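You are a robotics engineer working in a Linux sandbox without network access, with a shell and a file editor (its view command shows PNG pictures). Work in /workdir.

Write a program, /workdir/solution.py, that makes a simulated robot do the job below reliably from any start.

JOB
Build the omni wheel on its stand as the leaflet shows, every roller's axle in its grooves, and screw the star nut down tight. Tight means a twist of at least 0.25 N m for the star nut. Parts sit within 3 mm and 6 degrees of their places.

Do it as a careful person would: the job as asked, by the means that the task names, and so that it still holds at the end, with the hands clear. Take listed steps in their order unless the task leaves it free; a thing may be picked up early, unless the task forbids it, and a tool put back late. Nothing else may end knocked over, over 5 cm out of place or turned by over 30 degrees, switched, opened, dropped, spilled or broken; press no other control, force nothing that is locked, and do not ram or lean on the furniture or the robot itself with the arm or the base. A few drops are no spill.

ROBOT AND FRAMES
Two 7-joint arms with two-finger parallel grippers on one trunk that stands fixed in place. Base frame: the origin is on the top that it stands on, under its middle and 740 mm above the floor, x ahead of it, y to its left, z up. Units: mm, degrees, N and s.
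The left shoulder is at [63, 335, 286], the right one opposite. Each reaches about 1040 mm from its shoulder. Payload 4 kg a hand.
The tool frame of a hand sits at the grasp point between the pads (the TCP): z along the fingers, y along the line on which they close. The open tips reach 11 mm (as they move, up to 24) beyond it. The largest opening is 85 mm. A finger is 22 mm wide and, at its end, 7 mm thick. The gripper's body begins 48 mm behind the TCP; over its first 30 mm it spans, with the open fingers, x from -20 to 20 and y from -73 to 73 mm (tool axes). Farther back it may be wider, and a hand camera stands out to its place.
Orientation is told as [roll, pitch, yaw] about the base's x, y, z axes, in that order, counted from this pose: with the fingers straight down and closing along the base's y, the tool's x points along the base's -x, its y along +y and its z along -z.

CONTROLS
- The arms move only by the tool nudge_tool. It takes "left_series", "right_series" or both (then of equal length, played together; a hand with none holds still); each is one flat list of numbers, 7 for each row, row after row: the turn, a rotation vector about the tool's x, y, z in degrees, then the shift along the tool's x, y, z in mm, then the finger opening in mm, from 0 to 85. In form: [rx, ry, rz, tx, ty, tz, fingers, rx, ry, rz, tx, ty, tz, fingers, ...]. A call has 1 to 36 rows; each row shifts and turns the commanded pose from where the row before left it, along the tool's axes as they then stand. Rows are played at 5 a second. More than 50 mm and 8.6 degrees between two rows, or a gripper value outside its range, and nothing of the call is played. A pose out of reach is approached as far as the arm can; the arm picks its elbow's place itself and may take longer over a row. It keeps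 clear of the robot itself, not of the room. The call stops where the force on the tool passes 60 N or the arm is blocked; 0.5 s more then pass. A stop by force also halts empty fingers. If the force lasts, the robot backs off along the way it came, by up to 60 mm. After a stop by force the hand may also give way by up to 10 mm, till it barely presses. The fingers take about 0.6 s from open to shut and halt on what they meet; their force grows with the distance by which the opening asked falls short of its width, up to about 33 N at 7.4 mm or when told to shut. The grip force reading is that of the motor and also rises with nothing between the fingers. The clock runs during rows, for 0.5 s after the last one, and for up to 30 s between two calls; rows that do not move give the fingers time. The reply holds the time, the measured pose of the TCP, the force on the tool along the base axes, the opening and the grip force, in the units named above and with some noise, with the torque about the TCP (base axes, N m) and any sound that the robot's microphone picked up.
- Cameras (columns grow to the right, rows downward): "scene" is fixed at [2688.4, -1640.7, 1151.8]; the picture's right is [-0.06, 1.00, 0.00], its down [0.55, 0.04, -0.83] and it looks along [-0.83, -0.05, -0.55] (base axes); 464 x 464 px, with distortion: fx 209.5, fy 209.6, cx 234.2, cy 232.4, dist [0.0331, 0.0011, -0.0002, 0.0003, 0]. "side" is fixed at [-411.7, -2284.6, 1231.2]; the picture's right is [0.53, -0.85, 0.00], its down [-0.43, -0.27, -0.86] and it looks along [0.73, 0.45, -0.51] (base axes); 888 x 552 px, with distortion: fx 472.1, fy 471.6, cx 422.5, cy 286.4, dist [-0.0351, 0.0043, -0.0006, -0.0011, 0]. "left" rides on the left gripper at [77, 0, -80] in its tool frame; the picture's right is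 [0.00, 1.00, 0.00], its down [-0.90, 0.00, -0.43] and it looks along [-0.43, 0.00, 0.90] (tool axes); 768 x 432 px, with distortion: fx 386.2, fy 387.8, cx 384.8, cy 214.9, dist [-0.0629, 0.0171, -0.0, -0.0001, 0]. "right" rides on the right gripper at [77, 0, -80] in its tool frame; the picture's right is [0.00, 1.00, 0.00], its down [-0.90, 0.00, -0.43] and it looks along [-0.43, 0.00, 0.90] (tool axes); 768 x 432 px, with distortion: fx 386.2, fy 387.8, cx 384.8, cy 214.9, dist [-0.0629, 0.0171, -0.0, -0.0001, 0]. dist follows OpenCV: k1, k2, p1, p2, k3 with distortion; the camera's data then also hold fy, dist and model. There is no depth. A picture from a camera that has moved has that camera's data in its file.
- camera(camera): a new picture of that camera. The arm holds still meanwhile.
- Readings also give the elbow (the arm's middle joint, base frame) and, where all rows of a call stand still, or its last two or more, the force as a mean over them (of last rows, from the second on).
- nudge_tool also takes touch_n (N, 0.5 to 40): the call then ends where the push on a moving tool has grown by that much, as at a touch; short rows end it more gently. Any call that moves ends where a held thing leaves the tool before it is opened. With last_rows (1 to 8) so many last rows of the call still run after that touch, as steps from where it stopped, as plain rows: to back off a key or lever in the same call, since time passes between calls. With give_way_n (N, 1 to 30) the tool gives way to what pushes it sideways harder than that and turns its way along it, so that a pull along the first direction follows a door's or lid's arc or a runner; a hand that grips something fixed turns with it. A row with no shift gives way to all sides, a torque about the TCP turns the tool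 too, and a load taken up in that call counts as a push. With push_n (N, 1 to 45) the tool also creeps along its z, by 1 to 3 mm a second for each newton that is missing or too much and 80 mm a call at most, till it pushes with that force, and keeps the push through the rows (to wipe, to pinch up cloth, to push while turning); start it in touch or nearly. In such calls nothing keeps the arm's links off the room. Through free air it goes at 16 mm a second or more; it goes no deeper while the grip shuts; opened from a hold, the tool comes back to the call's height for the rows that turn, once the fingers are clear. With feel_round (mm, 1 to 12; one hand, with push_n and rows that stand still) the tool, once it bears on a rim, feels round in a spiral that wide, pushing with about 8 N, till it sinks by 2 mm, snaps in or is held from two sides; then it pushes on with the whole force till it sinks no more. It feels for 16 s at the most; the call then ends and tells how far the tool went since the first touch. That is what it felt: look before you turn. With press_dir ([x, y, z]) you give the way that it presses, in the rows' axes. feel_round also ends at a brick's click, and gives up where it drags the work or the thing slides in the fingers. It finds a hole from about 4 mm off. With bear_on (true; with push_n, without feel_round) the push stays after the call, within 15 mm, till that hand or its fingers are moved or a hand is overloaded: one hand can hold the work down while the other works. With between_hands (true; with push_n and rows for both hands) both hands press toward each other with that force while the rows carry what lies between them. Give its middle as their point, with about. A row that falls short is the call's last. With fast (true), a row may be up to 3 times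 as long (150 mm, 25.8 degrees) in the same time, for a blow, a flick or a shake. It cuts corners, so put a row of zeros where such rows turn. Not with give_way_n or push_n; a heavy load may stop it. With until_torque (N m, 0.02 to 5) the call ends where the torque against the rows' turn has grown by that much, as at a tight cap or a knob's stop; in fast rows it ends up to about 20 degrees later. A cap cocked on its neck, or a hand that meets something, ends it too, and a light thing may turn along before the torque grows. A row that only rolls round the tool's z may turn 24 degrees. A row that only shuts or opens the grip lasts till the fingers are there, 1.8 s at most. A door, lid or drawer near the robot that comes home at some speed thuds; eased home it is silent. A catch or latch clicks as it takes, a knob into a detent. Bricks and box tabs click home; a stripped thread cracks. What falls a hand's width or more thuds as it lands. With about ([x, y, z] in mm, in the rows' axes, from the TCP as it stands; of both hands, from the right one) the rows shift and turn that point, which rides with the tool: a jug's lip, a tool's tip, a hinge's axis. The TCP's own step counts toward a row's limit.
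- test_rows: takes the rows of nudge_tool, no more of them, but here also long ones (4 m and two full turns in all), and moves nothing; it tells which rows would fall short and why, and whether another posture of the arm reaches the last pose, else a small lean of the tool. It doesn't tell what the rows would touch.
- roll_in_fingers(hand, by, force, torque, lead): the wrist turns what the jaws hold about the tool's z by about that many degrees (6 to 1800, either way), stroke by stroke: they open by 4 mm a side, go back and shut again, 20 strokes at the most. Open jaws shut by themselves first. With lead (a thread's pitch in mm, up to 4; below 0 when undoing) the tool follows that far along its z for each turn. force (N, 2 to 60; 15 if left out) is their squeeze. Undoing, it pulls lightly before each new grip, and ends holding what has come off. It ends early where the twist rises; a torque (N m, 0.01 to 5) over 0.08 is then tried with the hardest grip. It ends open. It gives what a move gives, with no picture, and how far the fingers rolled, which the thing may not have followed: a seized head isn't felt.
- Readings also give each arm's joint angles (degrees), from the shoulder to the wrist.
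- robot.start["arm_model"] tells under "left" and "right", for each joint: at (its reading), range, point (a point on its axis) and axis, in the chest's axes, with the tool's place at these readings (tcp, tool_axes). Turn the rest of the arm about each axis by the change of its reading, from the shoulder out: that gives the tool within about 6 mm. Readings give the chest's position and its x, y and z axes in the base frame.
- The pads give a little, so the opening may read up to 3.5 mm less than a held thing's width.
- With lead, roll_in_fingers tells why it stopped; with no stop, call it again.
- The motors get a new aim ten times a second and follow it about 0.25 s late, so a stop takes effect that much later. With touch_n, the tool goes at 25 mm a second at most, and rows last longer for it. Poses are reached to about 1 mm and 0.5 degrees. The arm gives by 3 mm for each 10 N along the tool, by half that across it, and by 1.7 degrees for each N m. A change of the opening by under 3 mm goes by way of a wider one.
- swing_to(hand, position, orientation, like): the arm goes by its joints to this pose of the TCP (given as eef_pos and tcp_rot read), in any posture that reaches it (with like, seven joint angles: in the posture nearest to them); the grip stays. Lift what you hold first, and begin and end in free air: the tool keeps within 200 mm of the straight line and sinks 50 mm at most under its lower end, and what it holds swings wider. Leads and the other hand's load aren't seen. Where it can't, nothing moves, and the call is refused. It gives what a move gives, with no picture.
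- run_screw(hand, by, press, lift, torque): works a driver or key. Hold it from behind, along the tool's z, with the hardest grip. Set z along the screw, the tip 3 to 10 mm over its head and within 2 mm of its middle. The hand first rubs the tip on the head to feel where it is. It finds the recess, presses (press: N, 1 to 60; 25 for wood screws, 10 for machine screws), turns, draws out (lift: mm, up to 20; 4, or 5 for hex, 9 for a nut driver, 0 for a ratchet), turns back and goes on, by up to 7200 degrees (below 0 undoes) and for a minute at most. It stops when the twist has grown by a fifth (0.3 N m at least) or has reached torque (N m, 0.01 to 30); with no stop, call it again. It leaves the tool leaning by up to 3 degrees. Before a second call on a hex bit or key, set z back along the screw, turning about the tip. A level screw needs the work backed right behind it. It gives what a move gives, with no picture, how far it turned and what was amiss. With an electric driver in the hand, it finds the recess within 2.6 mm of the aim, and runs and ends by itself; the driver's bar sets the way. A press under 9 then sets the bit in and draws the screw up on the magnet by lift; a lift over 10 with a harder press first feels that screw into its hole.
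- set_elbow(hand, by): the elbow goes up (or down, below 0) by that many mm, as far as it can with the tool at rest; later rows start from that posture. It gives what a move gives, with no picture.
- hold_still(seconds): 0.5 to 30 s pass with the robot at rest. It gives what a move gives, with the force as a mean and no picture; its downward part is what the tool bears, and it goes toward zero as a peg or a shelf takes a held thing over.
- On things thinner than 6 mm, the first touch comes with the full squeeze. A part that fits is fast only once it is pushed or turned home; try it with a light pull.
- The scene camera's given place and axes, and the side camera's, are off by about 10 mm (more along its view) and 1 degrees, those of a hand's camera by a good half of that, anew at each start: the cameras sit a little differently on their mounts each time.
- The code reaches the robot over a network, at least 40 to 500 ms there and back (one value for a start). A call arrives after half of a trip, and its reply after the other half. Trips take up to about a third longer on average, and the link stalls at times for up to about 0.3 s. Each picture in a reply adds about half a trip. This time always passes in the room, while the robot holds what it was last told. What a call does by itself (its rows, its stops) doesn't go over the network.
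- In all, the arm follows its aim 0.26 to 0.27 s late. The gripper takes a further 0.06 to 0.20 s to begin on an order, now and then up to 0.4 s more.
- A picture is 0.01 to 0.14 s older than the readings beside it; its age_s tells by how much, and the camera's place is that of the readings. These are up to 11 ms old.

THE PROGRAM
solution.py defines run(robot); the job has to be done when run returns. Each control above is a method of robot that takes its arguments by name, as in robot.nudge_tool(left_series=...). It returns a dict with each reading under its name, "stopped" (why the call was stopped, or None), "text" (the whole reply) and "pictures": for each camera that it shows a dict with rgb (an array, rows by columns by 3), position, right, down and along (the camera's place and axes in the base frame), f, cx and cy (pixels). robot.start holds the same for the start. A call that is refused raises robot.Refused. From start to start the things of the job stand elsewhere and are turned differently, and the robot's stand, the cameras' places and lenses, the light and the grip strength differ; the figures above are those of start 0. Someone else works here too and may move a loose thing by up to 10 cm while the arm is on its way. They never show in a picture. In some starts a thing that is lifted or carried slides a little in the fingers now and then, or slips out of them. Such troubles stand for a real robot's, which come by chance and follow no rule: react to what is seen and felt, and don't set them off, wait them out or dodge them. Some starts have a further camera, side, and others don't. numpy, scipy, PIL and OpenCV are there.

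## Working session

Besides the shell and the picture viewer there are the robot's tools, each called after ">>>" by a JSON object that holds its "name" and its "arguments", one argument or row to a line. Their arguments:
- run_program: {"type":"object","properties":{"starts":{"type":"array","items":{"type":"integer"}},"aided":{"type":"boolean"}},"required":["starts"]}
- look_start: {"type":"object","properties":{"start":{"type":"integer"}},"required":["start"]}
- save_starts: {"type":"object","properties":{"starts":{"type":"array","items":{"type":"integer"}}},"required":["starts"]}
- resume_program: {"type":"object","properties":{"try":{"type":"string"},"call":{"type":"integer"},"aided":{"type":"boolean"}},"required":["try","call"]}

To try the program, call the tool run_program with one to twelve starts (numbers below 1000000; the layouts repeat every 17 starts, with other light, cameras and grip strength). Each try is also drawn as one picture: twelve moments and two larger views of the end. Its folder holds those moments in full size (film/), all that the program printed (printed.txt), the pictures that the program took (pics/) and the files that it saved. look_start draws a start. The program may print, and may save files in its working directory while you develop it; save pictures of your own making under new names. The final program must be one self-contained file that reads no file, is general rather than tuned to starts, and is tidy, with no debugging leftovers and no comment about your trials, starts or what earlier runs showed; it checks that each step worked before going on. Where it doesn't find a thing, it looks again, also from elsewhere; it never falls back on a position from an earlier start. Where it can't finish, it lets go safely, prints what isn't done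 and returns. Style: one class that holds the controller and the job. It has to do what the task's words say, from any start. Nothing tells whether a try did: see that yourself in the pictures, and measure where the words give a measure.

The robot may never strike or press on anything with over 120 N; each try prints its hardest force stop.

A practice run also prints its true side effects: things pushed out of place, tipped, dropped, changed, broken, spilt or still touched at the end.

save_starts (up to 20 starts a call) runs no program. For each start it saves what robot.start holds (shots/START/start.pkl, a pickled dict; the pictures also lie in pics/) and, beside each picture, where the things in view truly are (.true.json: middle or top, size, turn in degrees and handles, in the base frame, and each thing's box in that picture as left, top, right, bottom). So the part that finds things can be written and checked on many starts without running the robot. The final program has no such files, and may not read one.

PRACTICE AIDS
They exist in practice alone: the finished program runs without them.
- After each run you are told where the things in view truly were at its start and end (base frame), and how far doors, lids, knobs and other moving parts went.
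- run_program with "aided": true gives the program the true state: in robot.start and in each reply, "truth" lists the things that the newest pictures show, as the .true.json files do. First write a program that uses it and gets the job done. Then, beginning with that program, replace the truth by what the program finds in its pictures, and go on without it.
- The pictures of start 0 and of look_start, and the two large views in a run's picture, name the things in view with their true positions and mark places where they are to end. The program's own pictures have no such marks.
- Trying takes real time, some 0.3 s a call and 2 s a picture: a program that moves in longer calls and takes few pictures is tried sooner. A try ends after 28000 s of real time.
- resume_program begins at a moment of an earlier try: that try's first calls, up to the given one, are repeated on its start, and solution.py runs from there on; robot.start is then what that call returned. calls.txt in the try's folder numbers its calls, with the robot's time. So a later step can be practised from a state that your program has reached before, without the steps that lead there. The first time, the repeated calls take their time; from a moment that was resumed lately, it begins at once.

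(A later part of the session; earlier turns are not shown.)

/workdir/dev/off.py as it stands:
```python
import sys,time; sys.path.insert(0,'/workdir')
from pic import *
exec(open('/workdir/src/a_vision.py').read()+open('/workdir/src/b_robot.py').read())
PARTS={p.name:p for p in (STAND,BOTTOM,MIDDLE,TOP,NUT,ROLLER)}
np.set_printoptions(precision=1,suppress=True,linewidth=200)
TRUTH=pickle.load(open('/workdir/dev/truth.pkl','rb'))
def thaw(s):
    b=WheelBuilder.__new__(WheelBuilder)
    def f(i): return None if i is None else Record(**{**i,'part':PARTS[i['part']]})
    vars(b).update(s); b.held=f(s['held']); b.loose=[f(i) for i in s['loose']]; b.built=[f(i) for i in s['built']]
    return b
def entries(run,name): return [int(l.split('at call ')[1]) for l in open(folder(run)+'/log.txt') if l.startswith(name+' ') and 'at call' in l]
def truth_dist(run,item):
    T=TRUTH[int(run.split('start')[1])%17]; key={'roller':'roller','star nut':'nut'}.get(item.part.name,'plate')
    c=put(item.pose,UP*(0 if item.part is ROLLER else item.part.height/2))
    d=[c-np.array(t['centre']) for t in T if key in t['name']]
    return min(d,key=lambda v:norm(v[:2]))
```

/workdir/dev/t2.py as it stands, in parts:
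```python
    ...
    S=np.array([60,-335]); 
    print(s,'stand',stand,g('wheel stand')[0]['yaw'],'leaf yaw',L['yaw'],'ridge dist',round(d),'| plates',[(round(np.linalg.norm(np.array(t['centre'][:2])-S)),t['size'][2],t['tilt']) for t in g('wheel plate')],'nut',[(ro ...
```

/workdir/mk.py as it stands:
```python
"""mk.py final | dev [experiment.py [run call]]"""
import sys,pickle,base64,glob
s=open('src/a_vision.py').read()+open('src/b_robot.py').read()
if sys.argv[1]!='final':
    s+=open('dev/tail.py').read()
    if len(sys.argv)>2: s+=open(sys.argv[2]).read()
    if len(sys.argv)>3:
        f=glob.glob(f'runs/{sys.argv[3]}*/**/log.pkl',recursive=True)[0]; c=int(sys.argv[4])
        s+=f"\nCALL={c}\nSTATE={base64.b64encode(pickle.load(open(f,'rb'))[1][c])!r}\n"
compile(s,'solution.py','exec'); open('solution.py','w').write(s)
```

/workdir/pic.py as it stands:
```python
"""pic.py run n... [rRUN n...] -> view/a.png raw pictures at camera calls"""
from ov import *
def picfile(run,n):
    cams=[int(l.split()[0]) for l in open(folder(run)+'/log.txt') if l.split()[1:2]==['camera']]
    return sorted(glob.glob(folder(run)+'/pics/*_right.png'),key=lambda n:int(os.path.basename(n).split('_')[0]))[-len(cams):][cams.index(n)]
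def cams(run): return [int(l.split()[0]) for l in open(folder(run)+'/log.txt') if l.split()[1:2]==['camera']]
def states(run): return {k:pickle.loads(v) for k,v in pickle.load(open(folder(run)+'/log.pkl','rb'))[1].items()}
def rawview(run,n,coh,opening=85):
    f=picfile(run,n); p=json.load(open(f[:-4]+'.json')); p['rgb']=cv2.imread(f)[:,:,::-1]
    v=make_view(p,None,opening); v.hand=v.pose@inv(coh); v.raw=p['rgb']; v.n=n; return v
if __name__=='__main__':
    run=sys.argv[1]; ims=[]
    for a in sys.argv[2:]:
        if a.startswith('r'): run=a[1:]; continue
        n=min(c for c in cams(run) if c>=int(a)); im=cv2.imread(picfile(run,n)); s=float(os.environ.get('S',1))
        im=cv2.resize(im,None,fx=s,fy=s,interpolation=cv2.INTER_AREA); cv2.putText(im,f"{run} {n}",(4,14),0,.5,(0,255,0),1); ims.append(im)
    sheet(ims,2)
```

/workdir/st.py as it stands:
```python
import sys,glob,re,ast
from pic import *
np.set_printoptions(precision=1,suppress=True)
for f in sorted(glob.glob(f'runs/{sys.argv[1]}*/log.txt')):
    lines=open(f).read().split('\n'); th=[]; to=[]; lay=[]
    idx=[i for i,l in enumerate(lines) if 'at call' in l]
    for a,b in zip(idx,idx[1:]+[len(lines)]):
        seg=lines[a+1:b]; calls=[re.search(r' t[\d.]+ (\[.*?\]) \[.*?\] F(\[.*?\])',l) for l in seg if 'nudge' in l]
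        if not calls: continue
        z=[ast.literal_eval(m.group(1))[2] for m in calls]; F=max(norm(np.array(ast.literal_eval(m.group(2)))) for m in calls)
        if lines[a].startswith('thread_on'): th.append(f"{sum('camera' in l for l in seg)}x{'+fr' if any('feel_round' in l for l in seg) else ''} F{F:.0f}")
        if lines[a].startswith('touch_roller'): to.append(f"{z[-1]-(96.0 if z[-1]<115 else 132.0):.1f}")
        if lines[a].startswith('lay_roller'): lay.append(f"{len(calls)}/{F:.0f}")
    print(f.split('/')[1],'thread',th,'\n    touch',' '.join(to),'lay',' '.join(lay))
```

```bash
cd /workdir; for r in runs/019_*; do echo "== $r"; grep -E "^!!|^TRUTH|-> False" $r/log.txt | grep -v "Mishap dropped" | sed -E "s/\.0//g; s/ubber roller/r/g; s/'wheel plate', //g" | cut -c1-170 | head -24; done
```

```text
== runs/019_start1
!! DROP orange plate at [ 495.8 -156.2  224.6] (call 52)
TRUTH [([503, -201, 19], 10), ([679, -307, 28], 0), ([891, -242, 22], 0)]
!! see_on_stand -> None (call 65)
!! DROP white plate at [ 529.8 -115.4  223.9] (call 257)
TRUTH [([513, -94, 51], 0), ([548, -204, 49], 35), ([892, -242, 22], 0)]
!! see_on_stand -> None (call 268)
!! Unfinished no white plate was found within reach (call 308)
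== runs/019_start10
grasp -> False
!! DROP orange plate at [ 564.2 -273.6  225. ] (call 65)
TRUTH [([609, -268, 23], 4), ([693, -90, 28], 0), ([922, -120, 21], 9)]
!! see_on_stand -> None (call 78)
!! DROP roller at [ 429.6 -209.8  224.6] (call 238)
TRUTH [('r', [401, -182, 16], 10)]
!! touch_roller -> None (call 248)
!! DROP white plate at [ 579.6 -202.9  224.6] (call 304)
TRUTH [([508, -276, 51], 0), ([605, -173, 25], 7), ([922, -120, 21], 9)]
!! see_on_stand -> None (call 317)
!! DROP yellow plate at [ 691.9 -179.3  224.7] (call 476)
TRUTH [([508, -276, 51], 0), ([508, -276, 78], 0), ([726, -162, 22], 0)]
!! see_on_stand -> None (call 487)
!! DROP star nut at [ 624.6 -300.2  224.8] (call 538)
TRUTH [('star nut', [488, -9, 10], 0)]
!! see_on_stand -> None (call 550)
== runs/019_start11
!! DROP orange plate at [ 599.2 -233.3  224.5] (call 76)
TRUTH [([629, -247, 24], 5), ([704, -94, 28], 0), ([873, -43, 22], 0)]
!! see_on_stand -> None (call 89)
!! DROP roller at [ 485.4 -176.4  224.3] (call 251)
TRUTH [('r', [351, -175, 26], 75)]
!! touch_roller -> None (call 261)
grasp -> False
grasp -> False
grasp -> False
grasp -> False
grasp -> False
grasp -> False
grasp -> False
grasp -> False
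grasp -> False
grasp -> False
grasp -> False
grasp -> False
grasp -> False
grasp -> False
grasp -> False
grasp -> False
grasp -> False
grasp -> False
== runs/019_start12
!! DROP orange plate at [ 559.  -308.1  224.6] (call 51)
TRUTH [([594, -314, 22], 3), ([506, -88, 18], 0), ([855, -179, 22], 0)]
!! see_on_stand -> None (call 62)
!! DROP roller at [ 378.8 -223.4  225.6] (call 173)
TRUTH [('r', [351, -199, 26], 5)]
!! touch_roller -> None (call 183)
!! DROP white plate at [ 494.3 -215.2  224.5] (call 291)
TRUTH [([486, -283, 51], 0), ([498, -159, 26], 8), ([855, -179, 22], 0)]
!! see_on_stand -> None (call 304)
!! DROP roller at [ 390.7 -269.3  224.7] (call 421)
TRUTH [('r', [390, -203, 16], 124)]
!! touch_roller -> None (call 431)
!! DROP roller at [ 337.7 -244.3  224.4] (call 495)
TRUTH [('r', [397, -250, 16], 157)]
!! touch_roller -> None (call 505)
!! Mishap the star nut does not sit right in the fingers (call 591)
!! see_on_stand -> None (call 607)
== runs/019_start13
== runs/019_start14
!! DROP orange plate at [ 499.6 -204.4  225.6] (call 51)
TRUTH [([621, -535, -731], 0), ([689, -113, 28], 0), ([864, -47, 22], 0)]
!! see_on_stand -> None (call 62)
!! Unfinished no orange plate was found within reach (call 102)
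== runs/019_start2
!! DROP orange plate at [523.8 -96.8 224.5] (call 51)
TRUTH [([461, -220, 17], 173), ([689, -136, 28], 0), ([865, -330, 22], 0)]
!! see_on_stand -> None (call 64)
!! touch_roller -> None (call 180)
!! Mishap the roller does not go into its pocket (call 218)
!! touch_roller -> None (call 255)
!! Mishap the roller does not go into its pocket (call 299)
!! touch_roller -> None (call 337)
!! Mishap the roller does not go into its pocket (call 375)
!! touch_roller -> None (call 414)
!! Mishap the roller does not go into its pocket (call 453)
!! touch_roller -> None (call 489)
!! Mishap the roller does not go into its pocket (call 533)
!! touch_roller -> None (call 572)
!! Unfinished the roller does not go into its place (call 585)
== runs/019_start26
!! DROP roller at [ 419.4 -125.4  226. ] (call 131)
TRUTH [('r', [956, -260, -724], 62)]
!! touch_roller -> None (call 141)
!! DROP roller at [ 465.7 -103.5  225.4] (call 197)
TRUTH [('r', [352, -128, 30], 71), ('r', [956, -260, -724], 62)]
!! touch_roller -> None (call 207)
!! Unfinished no roller was found within reach (call 440)
== runs/019_start4
!! DROP white plate at [ 594.2 -130.2  224.9] (call 215)
TRUTH [([491, -140, 51], 0), ([635, -131, 24], 6), ([954, -123, 22], 0)]
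!! see_on_stand -> None (call 228)
!! DROP roller at [ 436.3 -171.   225. ] (call 308)
TRUTH [('r', [507, -275, 16], 131)]
!! touch_roller -> None (call 318)
!! DROP roller at [ 355.9 -168.7  223.6] (call 375)
TRUTH [('r', [302, -179, 26], 136)]
!! touch_roller -> None (call 385)
!! Mishap the roller slipped (call 438)
!! touch_roller -> None (call 447)
== runs/019_start5
!! DROP roller at [ 408.9 -245.8  224. ] (call 135)
TRUTH [('r', [419, -237, 16], 163)]
!! touch_roller -> None (call 145)
grasp -> False
!! DROP white plate at [ 633.2 -223.7  224.3] (call 281)
TRUTH [([511, -255, 51], 0), ([701, -203, 28], 0), ([883, -155, 22], 0)]
!! see_on_stand -> None (call 294)
!! DROP roller at [ 379.1 -192.5  225.1] (call 349)
TRUTH [('r', [392, -255, 16], 29), ('r', [424, -236, 16], 179)]
!! touch_roller -> None (call 359)
!! Refused swing_to it found no way there; nothing moved {'hand': 'right', 'position': [397.3952471409656, -2999896263335884, 224.81294299032493], 'orientation': [0, 5000
!! DROP star nut at [ 648.  -117.8  223.5] (call 520)
TRUTH [('star nut', [680, -93, 20], 0)]
!! see_on_stand -> None (call 531)
== runs/019_start6
!! DROP roller at [ 403.3 -198.   225.8] (call 160)
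TRUTH [('r', [393, -147, 17], 168)]
!! touch_roller -> None (call 170)
!! DROP roller at [ 370.5 -113.1  225.9] (call 232)
TRUTH [('r', [413, -66, 16], 56), ('r', [393, -147, 16], 169)]
!! touch_roller -> None (call 242)
grasp -> False
grasp -> False
grasp -> False
grasp -> False
grasp -> False
grasp -> False
grasp -> False
grasp -> False
grasp -> False
grasp -> False
grasp -> False
grasp -> False
grasp -> False
grasp -> False
grasp -> False
grasp -> False
grasp -> False
!! Unfinished the roller could not be picked up (call 547)
== runs/019_start8
!! DROP roller at [ 412.  -103.5  225.1] (call 156)
TRUTH [('r', [458, -100, 32], 92)]
!! touch_roller -> None (call 166)
!! touch_roller -> None (call 230)
!! Mishap the roller does not go into its pocket (call 271)
!! touch_roller -> None (call 282)
!! Mishap the roller slipped (call 313)
!! touch_roller -> None (call 347)
!! Mishap the roller does not go into its pocket (call 385)
!! touch_roller -> None (call 407)
!! Mishap the roller does not go into its pocket (call 445)
!! touch_roller -> None (call 456)
!! Unfinished the roller does not go into its place (call 469)
```

```bash
cd /workdir && for s in 10 12; do echo == $s; grep -E "heard|DROP" runs/019_start$s/log.txt | sed -E 's/ M\[[^]]*\]//; s/ q\[[^]]*\]//' | cut -c1-170; done; python3 st.py 019_start10;  python3 st.py 019_start12; grep -B2 -A2 "^let_go" runs/019_start10/log.txt | sed -E 's/ M\[[^]]*\]//; s/ q\[[^]]*\]//' | cut -c1-130 | head -14; ls runs/019_start10; head -5 runs/019_start10/calls.txt | cut -c1-200
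```

```text
== 10
  63 nudge5  t185.1 [564.3, -273.4, 225.1] [-0.1, 30.1, -121.6] F[-0.4, -0.4, 0.3] w85.2  ['heard: thud']
!! DROP orange plate at [ 564.2 -273.6  225. ] (call 65)
  236 nudge5  t512.4 [429.7, -209.9, 224.0] [-0.1, 0.2, -89.2] F[0.7, 1.1, 0.9] w84.8  ['heard: thud']
!! DROP roller at [ 429.6 -209.8  224.6] (call 238)
!! DROP white plate at [ 579.6 -202.9  224.6] (call 304)
  474 nudge5  t949.9 [692.0, -179.2, 224.8] [0.3, 46.1, -161.1] F[0.0, 0.0, -0.6] w85.1  ['heard: thud']
!! DROP yellow plate at [ 691.9 -179.3  224.7] (call 476)
  536 nudge5  t1055.2 [624.7, -299.9, 224.7] [-0.1, 25.6, -156.4] F[1.0, 0.0, -0.3] w85.2  ['heard: thud']
!! DROP star nut at [ 624.6 -300.2  224.8] (call 538)
== 12
  49 nudge5  t139.0 [558.5, -307.3, 224.5] [-0.2, 30.3, -133.3] F[-0.1, 0.2, 0.6] w85.3  ['heard: thud']
!! DROP orange plate at [ 559.  -308.1  224.6] (call 51)
  171 nudge5  t381.2 [379.1, -223.5, 225.7] [0.1, 9.8, 19.0] F[0.2, 0.7, 0.6] w85.2  ['heard: thud']
!! DROP roller at [ 378.8 -223.4  225.6] (call 173)
!! DROP white plate at [ 494.3 -215.2  224.5] (call 291)
  419 nudge5  t873.7 [390.8, -269.3, 224.8] [-0.1, 39.7, 24.9] F[0.1, 0.1, -0.6] w85.0  ['heard: thud']
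!! DROP roller at [ 390.7 -269.3  224.7] (call 421)
  493 nudge5  t1038.8 [338.3, -244.6, 224.5] [0.0, 50.0, 46.1] F[0.1, -0.5, 0.6] w85.2  ['heard: thud']
!! DROP roller at [ 337.7 -244.3  224.4] (call 495)
019_start10 thread ['1x F2', '1x F4', '1x F3', '1x F5', '1x F1', '1x F2', '1x F1', '1x F1'] 
    touch -1.0 -0.6 -0.2 -6.1 -0.2 0.0 -0.2 -0.1 0.1 lay 6/1 5/1 6/1 4/2 5/1 5/2 6/1 6/2 5/1
019_start12 thread ['1x F2', '1x F4', '1x F3', '3x F7', '1x F4', '1x F2', '1x F1'] 
    touch -1.1 -7.1 -1.4 -0.3 -0.2 -0.3 -0.2 -5.3 -0.2 -6.8 -0.4 lay 5/2 4/1 6/1 7/2 4/1 5/1 5/1 4/1 7/2 4/1 6/1
!! Mishap dropped (call 66)
free_hand [''] at call 66
let_go [16.0, 40] at call 66
  67 nudge3  t191.1 [564.2, -273.6, 225.0] [-0.1, 30.0, -121.6] F[-0.4, 0.1, 0.1] w16.1  
  68 nudge4  t192.5 [553.7, -290.6, 260.0] [-0.1, 30.0, -121.6] F[0.3, 0.3, -0.2] w16.1  
--
  111 nudge2 {'touch_n': 8} t264.1 [511.3, -271.8, 80.4] [0.4, 30.0, 57.2] F[-3.0, 1.4, 0.0] w58.6  
  112 nudge1 {'touch_n': 8} t265.7 [511.3, -271.8, 66.9] [0.3, 30.0, 57.2] F[-3.9, 0.4, 1.7] w58.6 stopped in row 1 (right hand): 
let_go [74] at call 112
  113 nudge3  t267.9 [511.3, -271.8, 66.8] [0.3, 30.0, 57.2] F[0.6, -0.5, 0.4] w73.8  
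  114 nudge6  t269.8 [535.9, -237.3, 141.9] [0.3, 29.9, 57.2] F[0.1, 0.4, 0.6] w73.8  
--
  160 nudge1 {'touch_n': 5} t365.6 [533.6, -236.3, 78.9] [0.1, 0.3, -123.7] F[-0.1, -0.7, -0.4] w62.0  
  161 nudge2  t366.7 [533.4, -237.4, 80.2] [0.4, -0.1, -123.2] F[0.1, -0.8, -0.7] w62.0  
calls.txt
film
film.png
log.pkl
log.txt
pics
printed.txt
solution.py
1 1.1 s nudge_tool
2 4.1 s swing_to
3 10.7 s swing_to
4 12.1 s nudge_tool
5 12.2 s camera
```

```bash
cd /workdir && python3 sm.py 019_start11 019_start6 | grep -v tighten | cut -c1-150; grep -n "follow_stand\|fit stand" runs/019_start11/log.txt | tail -12 | cut -c1-150; cat lg.py | head -20
```

```text
== 019_start11 press 
1  nudge1 [433.4 -420.3 346.0] F[-0.2 -0.5 -0.8] [40 18 74 90 -18 85 -146] 
!! DROP orange plate at [ 599.2 -233.3  224.5] (call 76)
!! Mishap dropped (call 77)
!! see_on_stand -> None (call 89)
249 lay_roller orange nudge5 [485.2 -176.8 224.3] F[-0.8 0.2 -0.7]  ['heard: thud']
!! DROP roller at [ 485.4 -176.4  224.3] (call 251)
!! Mishap dropped (call 252)
!! touch_roller -> None (call 261)
grasp -> False
grasp -> False
grasp -> False
grasp -> False
grasp -> False
grasp -> False
grasp -> False
grasp -> False
grasp -> False
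grasp -> False
grasp -> False
grasp -> False
grasp -> False
grasp -> False
grasp -> False
grasp -> False
grasp -> False
== 019_start6 press 
1  nudge1 [478.1 -550.1 249.2] F[-0.2 -0.8 0.2] [-6 27 33 86 -15 72 -138] 
158 lay_roller orange nudge5 [402.9 -198.2 225.3] F[0.7 -0.5 0.9]  ['heard: thud']
!! DROP roller at [ 403.3 -198.   225.8] (call 160)
!! Mishap dropped (call 161)
!! touch_roller -> None (call 170)
230 lay_roller orange nudge5 [370.3 -113.1 225.9] F[-0.4 -0.5 -0.6]  ['heard: thud']
!! DROP roller at [ 370.5 -113.1  225.9] (call 232)
!! Mishap dropped (call 233)
!! touch_roller -> None (call 242)
grasp -> False
382 grasp roller  nudge2 [391.3 -152.7 30.1] F[-0.6 -1.9 4.7] [-7 40 -32 134 -51 -7 102] 
grasp -> False
grasp -> False
grasp -> False
grasp -> False
grasp -> False
grasp -> False
grasp -> False
grasp -> False
grasp -> False
grasp -> False
grasp -> False
grasp -> False
grasp -> False
grasp -> False
155:follow_stand [] at call 79
159:    fit stand [ 525.4 -166.3    0.1] h46.7 t0.0 d[ 0.3 -0.   0.1][0. 0. 0.] s0.90
160:    fit stand [ 525.4 -166.3    0.1] h46.7 t0.0 d[ 1.7 -1.5  0.1][0.  0.  0.6] s0.90
173:follow_stand [] at call 89
178:    fit stand [ 525.5 -166.1    0.1] h46.7 t0.0 d[ 0.4 -0.   0.1][ 0.  0. -0.] s0.88
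179:    fit stand [ 525.5 -166.1    0.1] h46.7 t0.0 d[ 0.4 -2.8  0.1][0.  0.  0.6] s0.88
416:follow_stand [] at call 254
420:    fit stand [ 525.2 -166.2    0.1] h46.7 t0.0 d[0.2 0.1 0.1][-0.  -0.   0.1] s0.90
421:    fit stand [ 525.2 -166.2    0.1] h46.7 t0.0 d[ 0.3 -0.4  0.1][-0.  -0.  -0.7] s0.90
429:follow_stand [] at call 261
434:    fit stand [ 525.1 -166.4    0.1] h46.7 t0.0 d[-0.   0.1  0.1][-0.  -0.   0.1] s0.90
435:    fit stand [ 525.1 -166.4    0.1] h46.7 t0.0 d[ 0.  -0.5  0.1][-0.  -0.  -0.7] s0.90
import sys,glob,re
f=glob.glob(f'runs/{sys.argv[1]}*/**/log.txt',recursive=True)[0]
a=int(sys.argv[2]) if len(sys.argv)>2 else 0; b=int(sys.argv[3]) if len(sys.argv)>3 else 10**6
opt=sys.argv[4] if len(sys.argv)>4 else ''
n=0
for l in open(f):
    m=re.match(r'  (\d+) ',l)
    if m: n=int(m.group(1))
    m2=re.search(r'at call (\d+)',l)
    if m2: n=int(m2.group(1))
    if a<=n<=b:
        if 'q' not in opt: l=re.sub(r' q\[.*?\]','',l)
        if 'm' not in opt: l=re.sub(r' M\[.*?\]','',l)
        if 'n' in opt and m and 'touch' not in l.split(']')[-1] and not l.rstrip().endswith("']"): continue
        if 'camera' in l and m and 'c' not in opt: continue
        l=re.sub(r"'(hardest press|stops so far|the left upper)[^']*',? ?",'',l).replace('[]','').replace('stopped in row 1 (right hand): ',''); l=re.sub('; the commanded.*','',l)
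        l=re.sub(r' +',' ',l.replace(', ',' ').replace('[ ','[').replace("'",'')).rstrip()
        print(l[:260])
```

```bash
cd /workdir && grep "fit stand" runs/019_start11/log.txt | sed -n '1p;14,22p' | cut -c1-120; python3 lg.py 019_start11 1 76 | grep -E "at call|fit orange" | cut -c1-110 | tail -22; grep -n "^grasp \[" runs/019_start11/log.txt | sed -n '10,14p'; grep -n "^grasp \[" runs/019_start6/log.txt | sed -n '10,14p'
```

```text
    fit stand [ 497.1 -119.9    2.1] h47.9 t0.7 d[1.  2.1 2.1][-0.7 -0.  -0.6] s0.55
    fit stand [ 487.5 -117.5   -0. ] h47.8 t1.0 d[-4.8  3.7  0.1][ 0.4  0.1 -0.1] s0.21 mount [7.  9.2 2.2] [-1.06, -0.2
    fit stand [ 487.5 -117.    -0.3] h47.8 t1.1 d[ 0.3  0.3 -0.2][ 0.1  0.  -0. ] s0.21 mount [6.8 8.7 2.4] [-1.13, -0.3
    fit stand [ 487.7 -118.8   -0.4] h47.8 t1.1 d[-1.2 -1.3 -0.1][-0.  0.  0.] s0.09 mount [8.4 8.5 2.3] [-1.13, -0.29, 
    fit stand [ 487.6 -118.5   -0.3] h47.8 t1.1 d[0.2 0.3 0. ][ 0. -0. -0.] s0.07 mount [8.1 8.6 2.4] [-1.13, -0.3, -0.1
    fit stand [ 487.7 -118.9   -2.2] h47.8 t1.4 d[-0.3 -0.4 -1.8][0.3 0.3 0. ] s0.07 mount [8.1 5.3 4. ] [-1.54, -0.22, 
    fit stand [ 487.6 -118.5   -3. ] h47.9 t1.5 d[ 0.2  0.3 -0.8][0.1 0.1 0. ] s0.08 mount [7.7 4.3 4.8] [-1.68, -0.21, 
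    fit stand [ 522.4 -159.6   -0.8] h46.8 t0.2 d[-2.3  0.1 -0.8][-0.1  0.2 -1.6] s0.72
    fit stand [ 536.4 -148.9    2.3] h47.0 t0.3 d[ 2.4 -1.   2.3][0.3 0.1 0.9] s0.56
    fit stand [ 535.6 -152.3    0.3] h47.0 t0.3 d[-0.5  0.   0.3][0.3 0.1 0.9] s0.58
find_stand at call 2
survey [] at call 51
 fit orange plate [737.2 -296.3 7.9] h67.9 t0.3 d[-0.6 0.6 0.9][-0.2 -0.3 1. ] s0.96
 fit orange plate [736.7 -296. 8.3] h67.8 t0.4 d[0.2 -0.6 1.3][0.3 0.2 0.9] s0.93
add_bottom_plate at call 61
add_plate [orange plate] at call 61
fetch [orange plate ] at call 61
 fit orange plate [737.1 -296.2 8.7] h67.9 t0.2 d[-0. -0.5 0.4][-0.2 -0.3 0.1] s0.97
grasp [orange plate ] at call 64
 fit orange plate [723. -335.3 104.4] h68.0 t3.6 d[1.5 -0.4 -1.2][0.3 -3.6 0.2] s0.98
thread_on [ np.float64(41.8)] at call 71
512:grasp ['roller', ''] at call 306
546:grasp ['white plate', ''] at call 329
589:grasp ['roller', ''] at call 361
601:grasp ['roller', ''] at call 370
613:grasp ['roller', ''] at call 379
577:grasp ['roller', ''] at call 342
617:grasp ['roller', ''] at call 372
629:grasp ['roller', ''] at call 381
667:grasp ['roller', ''] at call 409
679:grasp ['roller', ''] at call 418
```

```bash
cd /workdir && python3 lg.py 019_start11 500 545 c | cut -c1-170; echo; python3 lg.py 019_start6 368 385 c| cut -c1-170;  python3 lg.py 019_start6 405 425 c| cut -c1-170
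```

```text
 500 camera
 fit roller [193.5 -243.1 112.5] h-99.0 t44.9 d[0.5 0.2 0. ][-0.6 0. -0.5] s0.88
grasp -> True
lay_roller [white plate 225] at call 500
 501 nudge3 t1103.8 [194.7 -235.8 223.2] [-0.2 45.1 81.7] F[-0.6 0.8 -1.0] w62.0
 502 swing0 t1107.8 [526.0 -211.9 225.0] [-0.4 0.1 91.9] F[-0.2 -1.0 -0.7] w62.0
 503 nudge5 t1109.4 [525.9 -212.2 157.1] [-0.8 -0.1 91.9] F[0.4 -0.4 -0.4] w62.0
 504 camera
 fit roller [526.2 -211.3 142.8] h-88.2 t0.5 d[-1.9 0. -3.4][0.4 0. 0.4] s0.88
 fit white plate [524.9 -166.6 59.1] h46.6 t0.0 d[0. -0. -0.1][-0. -0.1 -0. ] s0.95
 505 nudge2 t1111.5 [526.2 -213.6 132.9] [-0.6 0.0 91.9] F[-0.5 -0.1 -0.2] w62.0
 506 nudge2 t1112.6 [526.2 -213.3 130.3] [-0.6 0.0 91.9] F[-0.7 -0.3 -0.4] w62.0
 507 nudge1 {touch_n: 5} t1113.8 [525.6 -213.9 116.0] [-0.2 -0.2 91.9] F[-0.1 -0.4 -1.3] w62.0
let_go [70 32] at call 507
 508 nudge3 t1115.7 [525.6 -213.7 116.3] [-0.2 -0.2 91.9] F[-0.3 -0.2 0.4] w70.0
 509 nudge4 t1117.1 [525.9 -212.8 147.6] [-0.2 -0.2 91.9] F[0.1 0.0 0.1] w70.0
touch_roller [] at call 509
 510 nudge4 t1118.6 [525.8 -213.1 147.7] [0.0 0.3 91.4] F[-0.3 0.2 0.0] w70.0
 511 nudge3 t1120.4 [525.8 -213.2 147.6] [0.0 0.3 91.4] F[-0.5 -0.9 -0.6] w0.1
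 512 nudge1 {touch_n: 3} t1122.1 [525.5 -212.9 131.8] [0.1 0.3 91.4] F[-0.9 0.8 1.8] w0.1 the force on the tool changed by as much as was asked
fetch [roller ] at call 512
 513 nudge3 t1123.5 [525.2 -213.0 225.3] [0.2 -0.3 91.4] F[0.4 0.4 -0.8] w76.4
 514 swing0 t1135.9 [265.8 -140.9 225.0] [0.0 10.0 -21.8] F[-0.6 -0.4 0.5] w76.4
 515 nudge6 t1137.8 [266.5 -142.4 140.4] [0.0 10.0 -21.8] F[-0.6 -0.1 -1.3] w76.4
 516 camera
 517 nudge6 t1139.8 [366.0 -179.4 119.7] [0.0 10.1 -21.8] F[0.8 -0.7 1.3] w76.4
 518 camera
 fit roller [351.3 -174.7 25.4] h158.3 t0.0 d[-0. -0.1 -0.2][0. -0. -0.] s0.80
grasp [roller ] at call 518
 519 nudge2 {touch_n: 6} t1144.5 [354.1 -175.7 45.0] [-0.4 10.1 -21.6] F[0.0 0.0 2.2] w77.1 stopped in row 2 (right hand): the force on the tool changed by as much as was
 520 nudge3 t1145.7 [354.1 -175.9 45.1] [-0.3 10.1 -21.6] F[0.3 2.2 1.9] w77.1
 521 nudge4 t1147.2 [366.6 -181.1 119.5] [0.1 9.7 -21.5] F[0.9 0.1 0.5] w76.4
grasp -> False
 522 nudge3 t1148.6 [367.6 -181.4 224.5] [0.2 9.6 -21.5] F[0.0 -0.3 -0.2] w76.4
 523 swing0 t1158.7 [415.9 -200.6 224.8] [-0.1 0.0 158.2] F[0.3 -0.4 0.1] w76.4
 524 nudge6 t1160.5 [416.8 -202.1 121.3] [0.0 0.0 158.2] F[0.8 -0.5 -0.6] w76.4
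 525 camera
 526 nudge5 t1162.4 [351.1 -174.3 122.1] [-0.1 0.0 158.2] F[0.6 -0.1 0.9] w76.4
 527 camera
 fit roller [351.2 -175. 25.6] h158.3 t0.0 d[-0.1 0.3 0.1][0. 0. 0.] s0.87
grasp [roller ] at call 527
 528 nudge2 {touch_n: 6} t1167.0 [351.0 -174.1 45.5] [0.6 0.0 158.3] F[-0.3 0.6 3.5] w76.9 stopped in row 2 (right hand): the force on the tool changed by as much as was 
 529 nudge3 t1168.3 [351.1 -174.1 45.5] [0.6 0.0 158.2] F[-0.9 0.4 2.5] w76.9
 530 nudge4 t1169.7 [351.1 -175.5 121.0] [-0.3 0.1 158.8] F[-0.6 0.3 0.0] w76.2
grasp -> False
 531 nudge3 t1171.2 [350.4 -175.4 224.6] [-0.4 0.2 158.8] F[-0.3 0.2 -0.2] w76.2
 532 swing0 t1181.0 [265.9 -141.0 225.0] [-0.1 10.0 -21.7] F[-0.6 -0.5 0.3] w76.2
 533 nudge6 t1182.9 [265.5 -141.0 139.2] [-0.1 10.0 -21.7] F[0.2 0.0 0.0] w76.2
 534 camera
 535 nudge6 t1185.0 [368.0 -181.0 118.6] [-0.1 10.0 -21.8] F[-0.5 -0.4 -0.7] w76.2
 536 camera
 fit roller [351.2 -174.9 25.5] h158.2 t0.0 d[0.1 -0.1 -0.1][-0. -0. -0.] s0.81
grasp [roller ] at call 536
 537 nudge2 {touch_n: 6} t1189.6 [355.0 -175.6 45.1] [-0.3 10.0 -21.8] F[0.4 -0.1 3.1] w76.7 stopped in row 2 (right hand): the force on the tool changed by as much as wa
 538 nudge3 t1190.8 [355.0 -175.7 45.2] [-0.2 10.0 -21.8] F[-0.4 -0.1 2.0] w76.7
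 539 nudge4 t1192.3 [365.9 -181.5 120.2] [0.3 10.0 -21.7] F[-1.1 0.2 -0.6] w76.4
grasp -> False
 540 nudge3 t1193.8 [364.9 -181.9 225.5] [0.4 9.8 -21.7] F[0.0 1.0 0.0] w76.4
 541 swing0 t1203.9 [416.4 -200.7 225.1] [-0.2 -0.1 158.4] F[-0.3 0.3 -0.6] w76.4
 542 nudge6 t1205.7 [415.5 -201.3 120.1] [0.0 0.2 157.9] F[1.1 0.4 0.3] w76.4
 543 camera
 544 nudge5 t1207.6 [351.7 -175.7 121.8] [0.0 0.1 158.2] F[0.2 -0.3 0.3] w76.4
 545 camera
 fit roller [351.6 -175.2 25.8] h158.1 t0.0 d[-0.5 0.1 0.3][0. 0. -0.1] s0.87
grasp [roller ] at call 545

 368 swing0 t868.3 [423.9 -84.2 225.0] [-0.1 20.2 -113.7] F[0.2 0.1 -0.1] w75.9
 369 nudge5 t870.1 [423.8 -84.3 148.2] [0.3 19.9 -113.6] F[0.0 -0.2 -0.5] w75.9
 370 camera
 371 nudge6 t872.8 [383.3 -176.4 112.3] [0.0 19.8 -113.6] F[-0.5 0.6 0.2] w75.9
 372 camera
 fit roller [392.4 -147. 16.2] h65.9 t0.5 d[-0. 3.3 -5.1][-0.4 0. -0.4] s0.74
grasp [roller ] at call 372
 373 nudge3 {touch_n: 6} t878.4 [389.5 -149.7 31.6] [0.5 20.0 -114.0] F[-0.4 0.1 2.6] w76.4 stopped in row 3 (right hand): the force on the tool changed by as much as was
 374 nudge3 t879.9 [389.3 -149.7 31.6] [0.6 20.0 -114.0] F[0.0 0.2 2.8] w76.4
 375 nudge4 t881.5 [379.3 -178.9 104.4] [0.3 20.0 -114.0] F[-0.6 0.1 -0.5] w76.1
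grasp -> False
 376 nudge3 t883.7 [378.7 -180.5 226.8] [0.5 20.0 -114.0] F[0.5 -0.6 0.8] w76.1
 377 swing0 t885.3 [460.9 -213.7 224.7] [0.2 20.2 -114.0] F[-0.1 -0.2 0.4] w76.1
 378 nudge6 t887.4 [461.1 -215.5 108.8] [0.6 19.8 -113.9] F[1.2 -0.5 0.0] w76.1
 379 camera
 380 nudge6 t890.0 [378.0 -176.7 103.6] [0.6 19.8 -113.9] F[0.9 0.5 0.3] w76.1
 381 camera
 fit roller [392.8 -147. 15.3] h66.7 t0.6 d[0.2 -0.4 -0.9][-0.2 0. 0.9] s0.73
grasp [roller ] at call 381
 382 nudge2 {touch_n: 6} t895.1 [391.3 -152.7 30.1] [1.3 20.0 -113.3] F[-0.6 -1.9 4.7] w76.6
 383 nudge2 t896.4 [394.4 -153.3 28.3] [1.7 19.9 -113.4] F[0.1 -6.0 9.2] w77.9
 384 nudge3 t898.8 [390.3 -154.1 34.4] [2.1 19.6 -112.8] F[-9.4 -10.1 26.8] w61.9
 385 nudge1 {touch_n: 15} t900.1 [392.0 -148.3 36.0] [0.8 20.1 -113.0] F[-1.5 -0.2 2.1] w61.9
 405 swing0 t950.5 [310.0 -112.1 225.1] [0.1 0.0 22.8] F[0.0 0.3 0.0] w75.9
 406 nudge6 t952.5 [310.4 -110.4 114.8] [0.1 0.0 23.3] F[0.4 0.8 0.6] w75.9
 407 camera
 408 nudge6 t955.2 [409.0 -68.2 119.4] [0.1 0.1 23.3] F[0.0 -0.3 -0.4] w75.9
 409 camera
 fit roller [413.1 -66.4 15.2] h23.4 t0.1 d[3. 1.4 -5.9][0. 0. 0.3] s0.92
grasp [roller ] at call 409
 410 nudge3 {touch_n: 6} t959.3 [410.9 -67.8 72.1] [-0.1 0.0 23.3] F[-2.0 0.8 0.6] w75.9 stopped in row 2 (right hand): the force on the tool changed by as much as was as
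 411 nudge3 t960.8 [411.1 -67.7 72.2] [-0.1 0.0 23.0] F[-2.5 -0.1 0.9] w75.9
 412 nudge3 t962.3 [412.5 -65.2 111.1] [0.0 0.0 23.3] F[0.2 0.2 -0.3] w75.9
grasp -> False
 413 nudge3 t964.2 [414.7 -67.4 223.1] [0.0 -0.1 23.3] F[-0.4 0.0 -0.5] w75.9
 414 swing0 t974.6 [377.4 16.3 225.1] [-0.2 0.0 -156.5] F[0.4 -0.4 0.5] w75.9
 415 nudge6 t976.7 [377.6 16.2 114.3] [-0.1 0.2 -157.0] F[0.1 -0.5 2.1] w75.9
 416 camera
 417 nudge6 t979.5 [412.2 -65.8 110.5] [0.0 -0.2 -156.5] F[0.1 -0.1 -0.3] w75.9
 418 camera
 fit roller [413.2 -66.3 15.4] h23.5 t0.1 d[0.2 0. 0.2][0. -0. 0.1] s0.93
grasp [roller ] at call 418
 419 nudge2 {touch_n: 6} t982.1 [412.2 -66.3 100.5] [0.0 -0.2 -156.6] F[-2.1 -0.3 0.0] w75.9 the force on the tool changed by as much as was asked
 420 nudge3 t983.6 [412.3 -66.2 100.5] [0.0 -0.3 -156.6] F[-2.1 0.4 0.7] w75.9
 421 nudge3 t985.1 [413.7 -66.3 110.8] [0.0 -0.2 -156.5] F[0.3 0.1 0.7] w75.9
grasp -> False
 422 nudge3 t987.1 [413.1 -63.8 221.3] [-0.1 0.1 -156.4] F[-0.4 1.1 -0.1] w75.9
 423 swing0 t988.7 [377.4 16.1 224.9] [0.0 0.0 -156.4] F[-0.1 -0.4 -0.1] w75.9
 424 nudge6 t990.8 [379.4 17.0 112.5] [-0.1 0.0 -156.5] F[-0.3 -0.8 -0.2] w75.9
 425 camera
```

```bash
cd /workdir && cat pic.py | head -30; python3 pic.py 019_start11 518 527 && cp view/a.png view/b.png && python3 pic.py 019_start6 409 418
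```

```text
"""pic.py run n... [rRUN n...] -> view/a.png raw pictures at camera calls"""
from ov import *
def picfile(run,n):
    cams=[int(l.split()[0]) for l in open(folder(run)+'/log.txt') if l.split()[1:2]==['camera']]
    return sorted(glob.glob(folder(run)+'/pics/*_right.png'),key=lambda n:int(os.path.basename(n).split('_')[0]))[-len(cams):][cams.index(n)]
def cams(run): return [int(l.split()[0]) for l in open(folder(run)+'/log.txt') if l.split()[1:2]==['camera']]
def states(run): return {k:pickle.loads(v) for k,v in pickle.load(open(folder(run)+'/log.pkl','rb'))[1].items()}
def rawview(run,n,coh,opening=85):
    f=picfile(run,n); p=json.load(open(f[:-4]+'.json')); p['rgb']=cv2.imread(f)[:,:,::-1]
    v=make_view(p,None,opening); v.hand=v.pose@inv(coh); v.raw=p['rgb']; v.n=n; return v
if __name__=='__main__':
    run=sys.argv[1]; ims=[]
    for a in sys.argv[2:]:
        if a.startswith('r'): run=a[1:]; continue
        n=min(c for c in cams(run) if c>=int(a)); im=cv2.imread(picfile(run,n)); s=float(os.environ.get('S',1))
        im=cv2.resize(im,None,fx=s,fy=s,interpolation=cv2.INTER_AREA); cv2.putText(im,f"{run} {n}",(4,14),0,.5,(0,255,0),1); ims.append(im)
    sheet(ims,2)
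```

View /workdir/view/b.png

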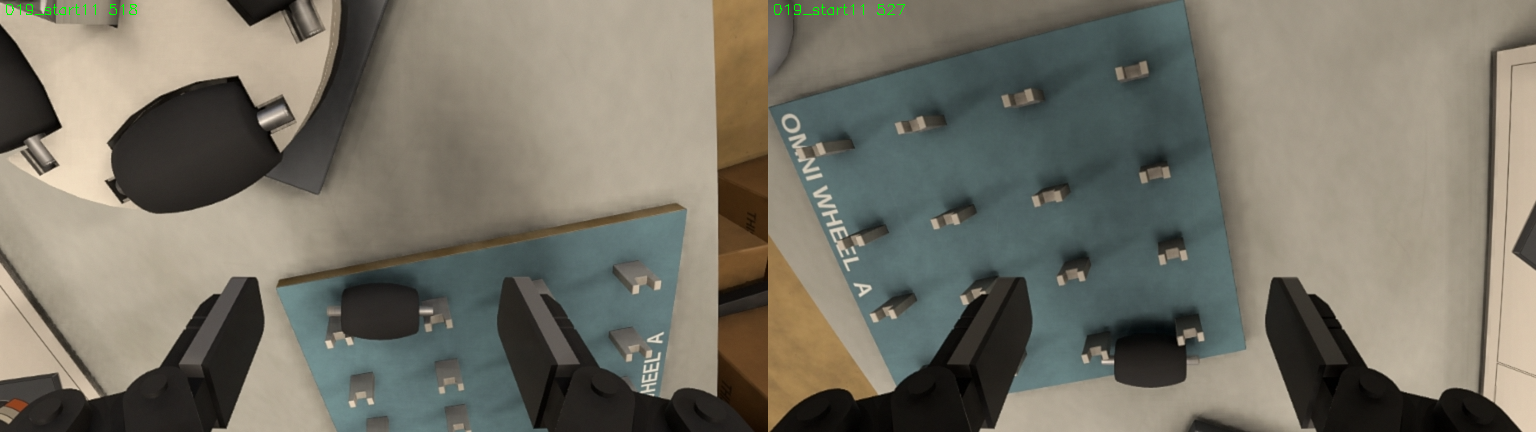

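View /workdir/view/a.png

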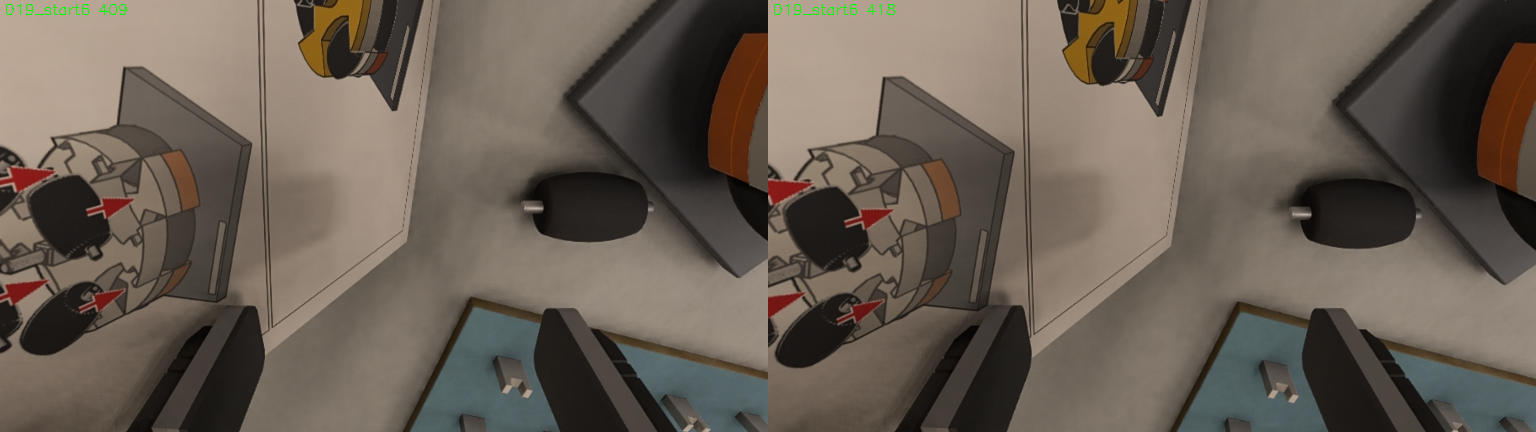

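```bash
cd /workdir && python3 lg.py 019_start1/ 266 308 c 2>/dev/null | grep -E "at call|camera|fit" | cut -c1-120 | head -50; cat dev/o9.py; grep -n "def folder" -A3 ov.py
```

```text
from off import *
# later surveys: all parts, state as it was
for run in sys.argv[1:]:
    S=states(run); c=cams(run)
    for n0 in entries(run,'survey')[1:]:
        b=thaw(S[n0]); b.bench=bench_colour(rawview(run,c[0],b.camera_on_hand),WORK_AREA); b.loose=[]; t=time.time()
        for n in [n for n in c if n>n0][:3]:
            v=rawview(run,n,b.camera_on_hand)
            for p in (BOTTOM,MIDDLE,TOP,NUT,ROLLER):
                if p is ROLLER or all(i.part is not p for i in b.built): b.note(p,v)
        good=[i for i in b.loose if norm(truth_dist(run,i)[:2])<12]
        print(run,n0,'built',len(b.built),'found',[sum(i.part.name==p for i in good) for p in PARTS if p!='stand'],'min worth',round(min([i.worth for i in good],default=0),2))
        for i in b.loose:
            if all(i is not g for g in good): print('   false',i.part.name,i.pose[:3,3],round(tilt(i.pose)),np.round(i.dbg,2).tolist(),round(i.worth,2))
5:def folder(run): return os.path.dirname(glob.glob(f'/workdir/runs/{run}*/**/log.pkl',recursive=True)[0])
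6-def logs(run): return pickle.load(open(folder(run)+'/log.pkl','rb'))[0]
7-def viewof(run,e):
8-    cams=[int(l.split()[0]) for l in open(folder(run)+'/log.txt') if l.split()[1:2]==['camera']]
```

```bash
cd /workdir && sed -i "s#glob.glob(f'/workdir/runs/{run}\*/\*\*/log.pkl',recursive=True)\[0\]#sorted(glob.glob(f'/workdir/runs/{run}*/**/log.pkl',recursive=True))[0]#" ov.py && sed -i "s#f=glob.glob(f'runs/{sys.argv\[1\]}\*/\*\*/log.txt',recursive=True)\[0\]#f=sorted(glob.glob(f'runs/{sys.argv[1]}*/**/log.txt',recursive=True))[0]#" lg.py && sed -i "s#f=glob.glob(f'runs/{sys.argv\[3\]}\*/\*\*/log.pkl',recursive=True)\[0\]#f=sorted(glob.glob(f'runs/{sys.argv[3]}*/**/log.pkl',recursive=True))[0]#" mk.py && python3 lg.py 019_start1 266 308 c | grep -E "at call|camera|fit" | cut -c1-120 | head -50; S=0.8 python3 pic.py 019_start1 271 274 277 280
```

```text
 266 camera
 fit white plate [510. -94.2 55. ] h14.8 t0.4 d[-2.8 0.3 -4.8][-0.2 -0.3 -1.8] s0.30
 268 camera
 fit white plate [511.9 -93.8 53.1] h14.2 t2.9 d[-0.8 0.1 -6.7][0.9 -2.8 -2.4] s0.31
search [white plate] at call 268
follow_stand at call 268
 272 camera
 fit stand [512.7 -93.6 0.1] h16.0 t0.1 d[0. 0.1 0.1][0.1 0. -0. ] s0.89
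 fit stand [512.7 -93.6 0.1] h16.0 t0.1 d[0.3 -0.4 0.1][0.1 0. 4.8] s0.88
survey [] at call 272
 275 camera
 278 camera
 281 camera
fetch [white plate ] at call 281
survey [ ] at call 281
 284 camera
 287 camera
 290 camera
survey [ ] at call 290
 293 camera
 296 camera
 299 camera
survey [ ] at call 299
 302 camera
 305 camera
 308 camera
free_hand at call 308
```

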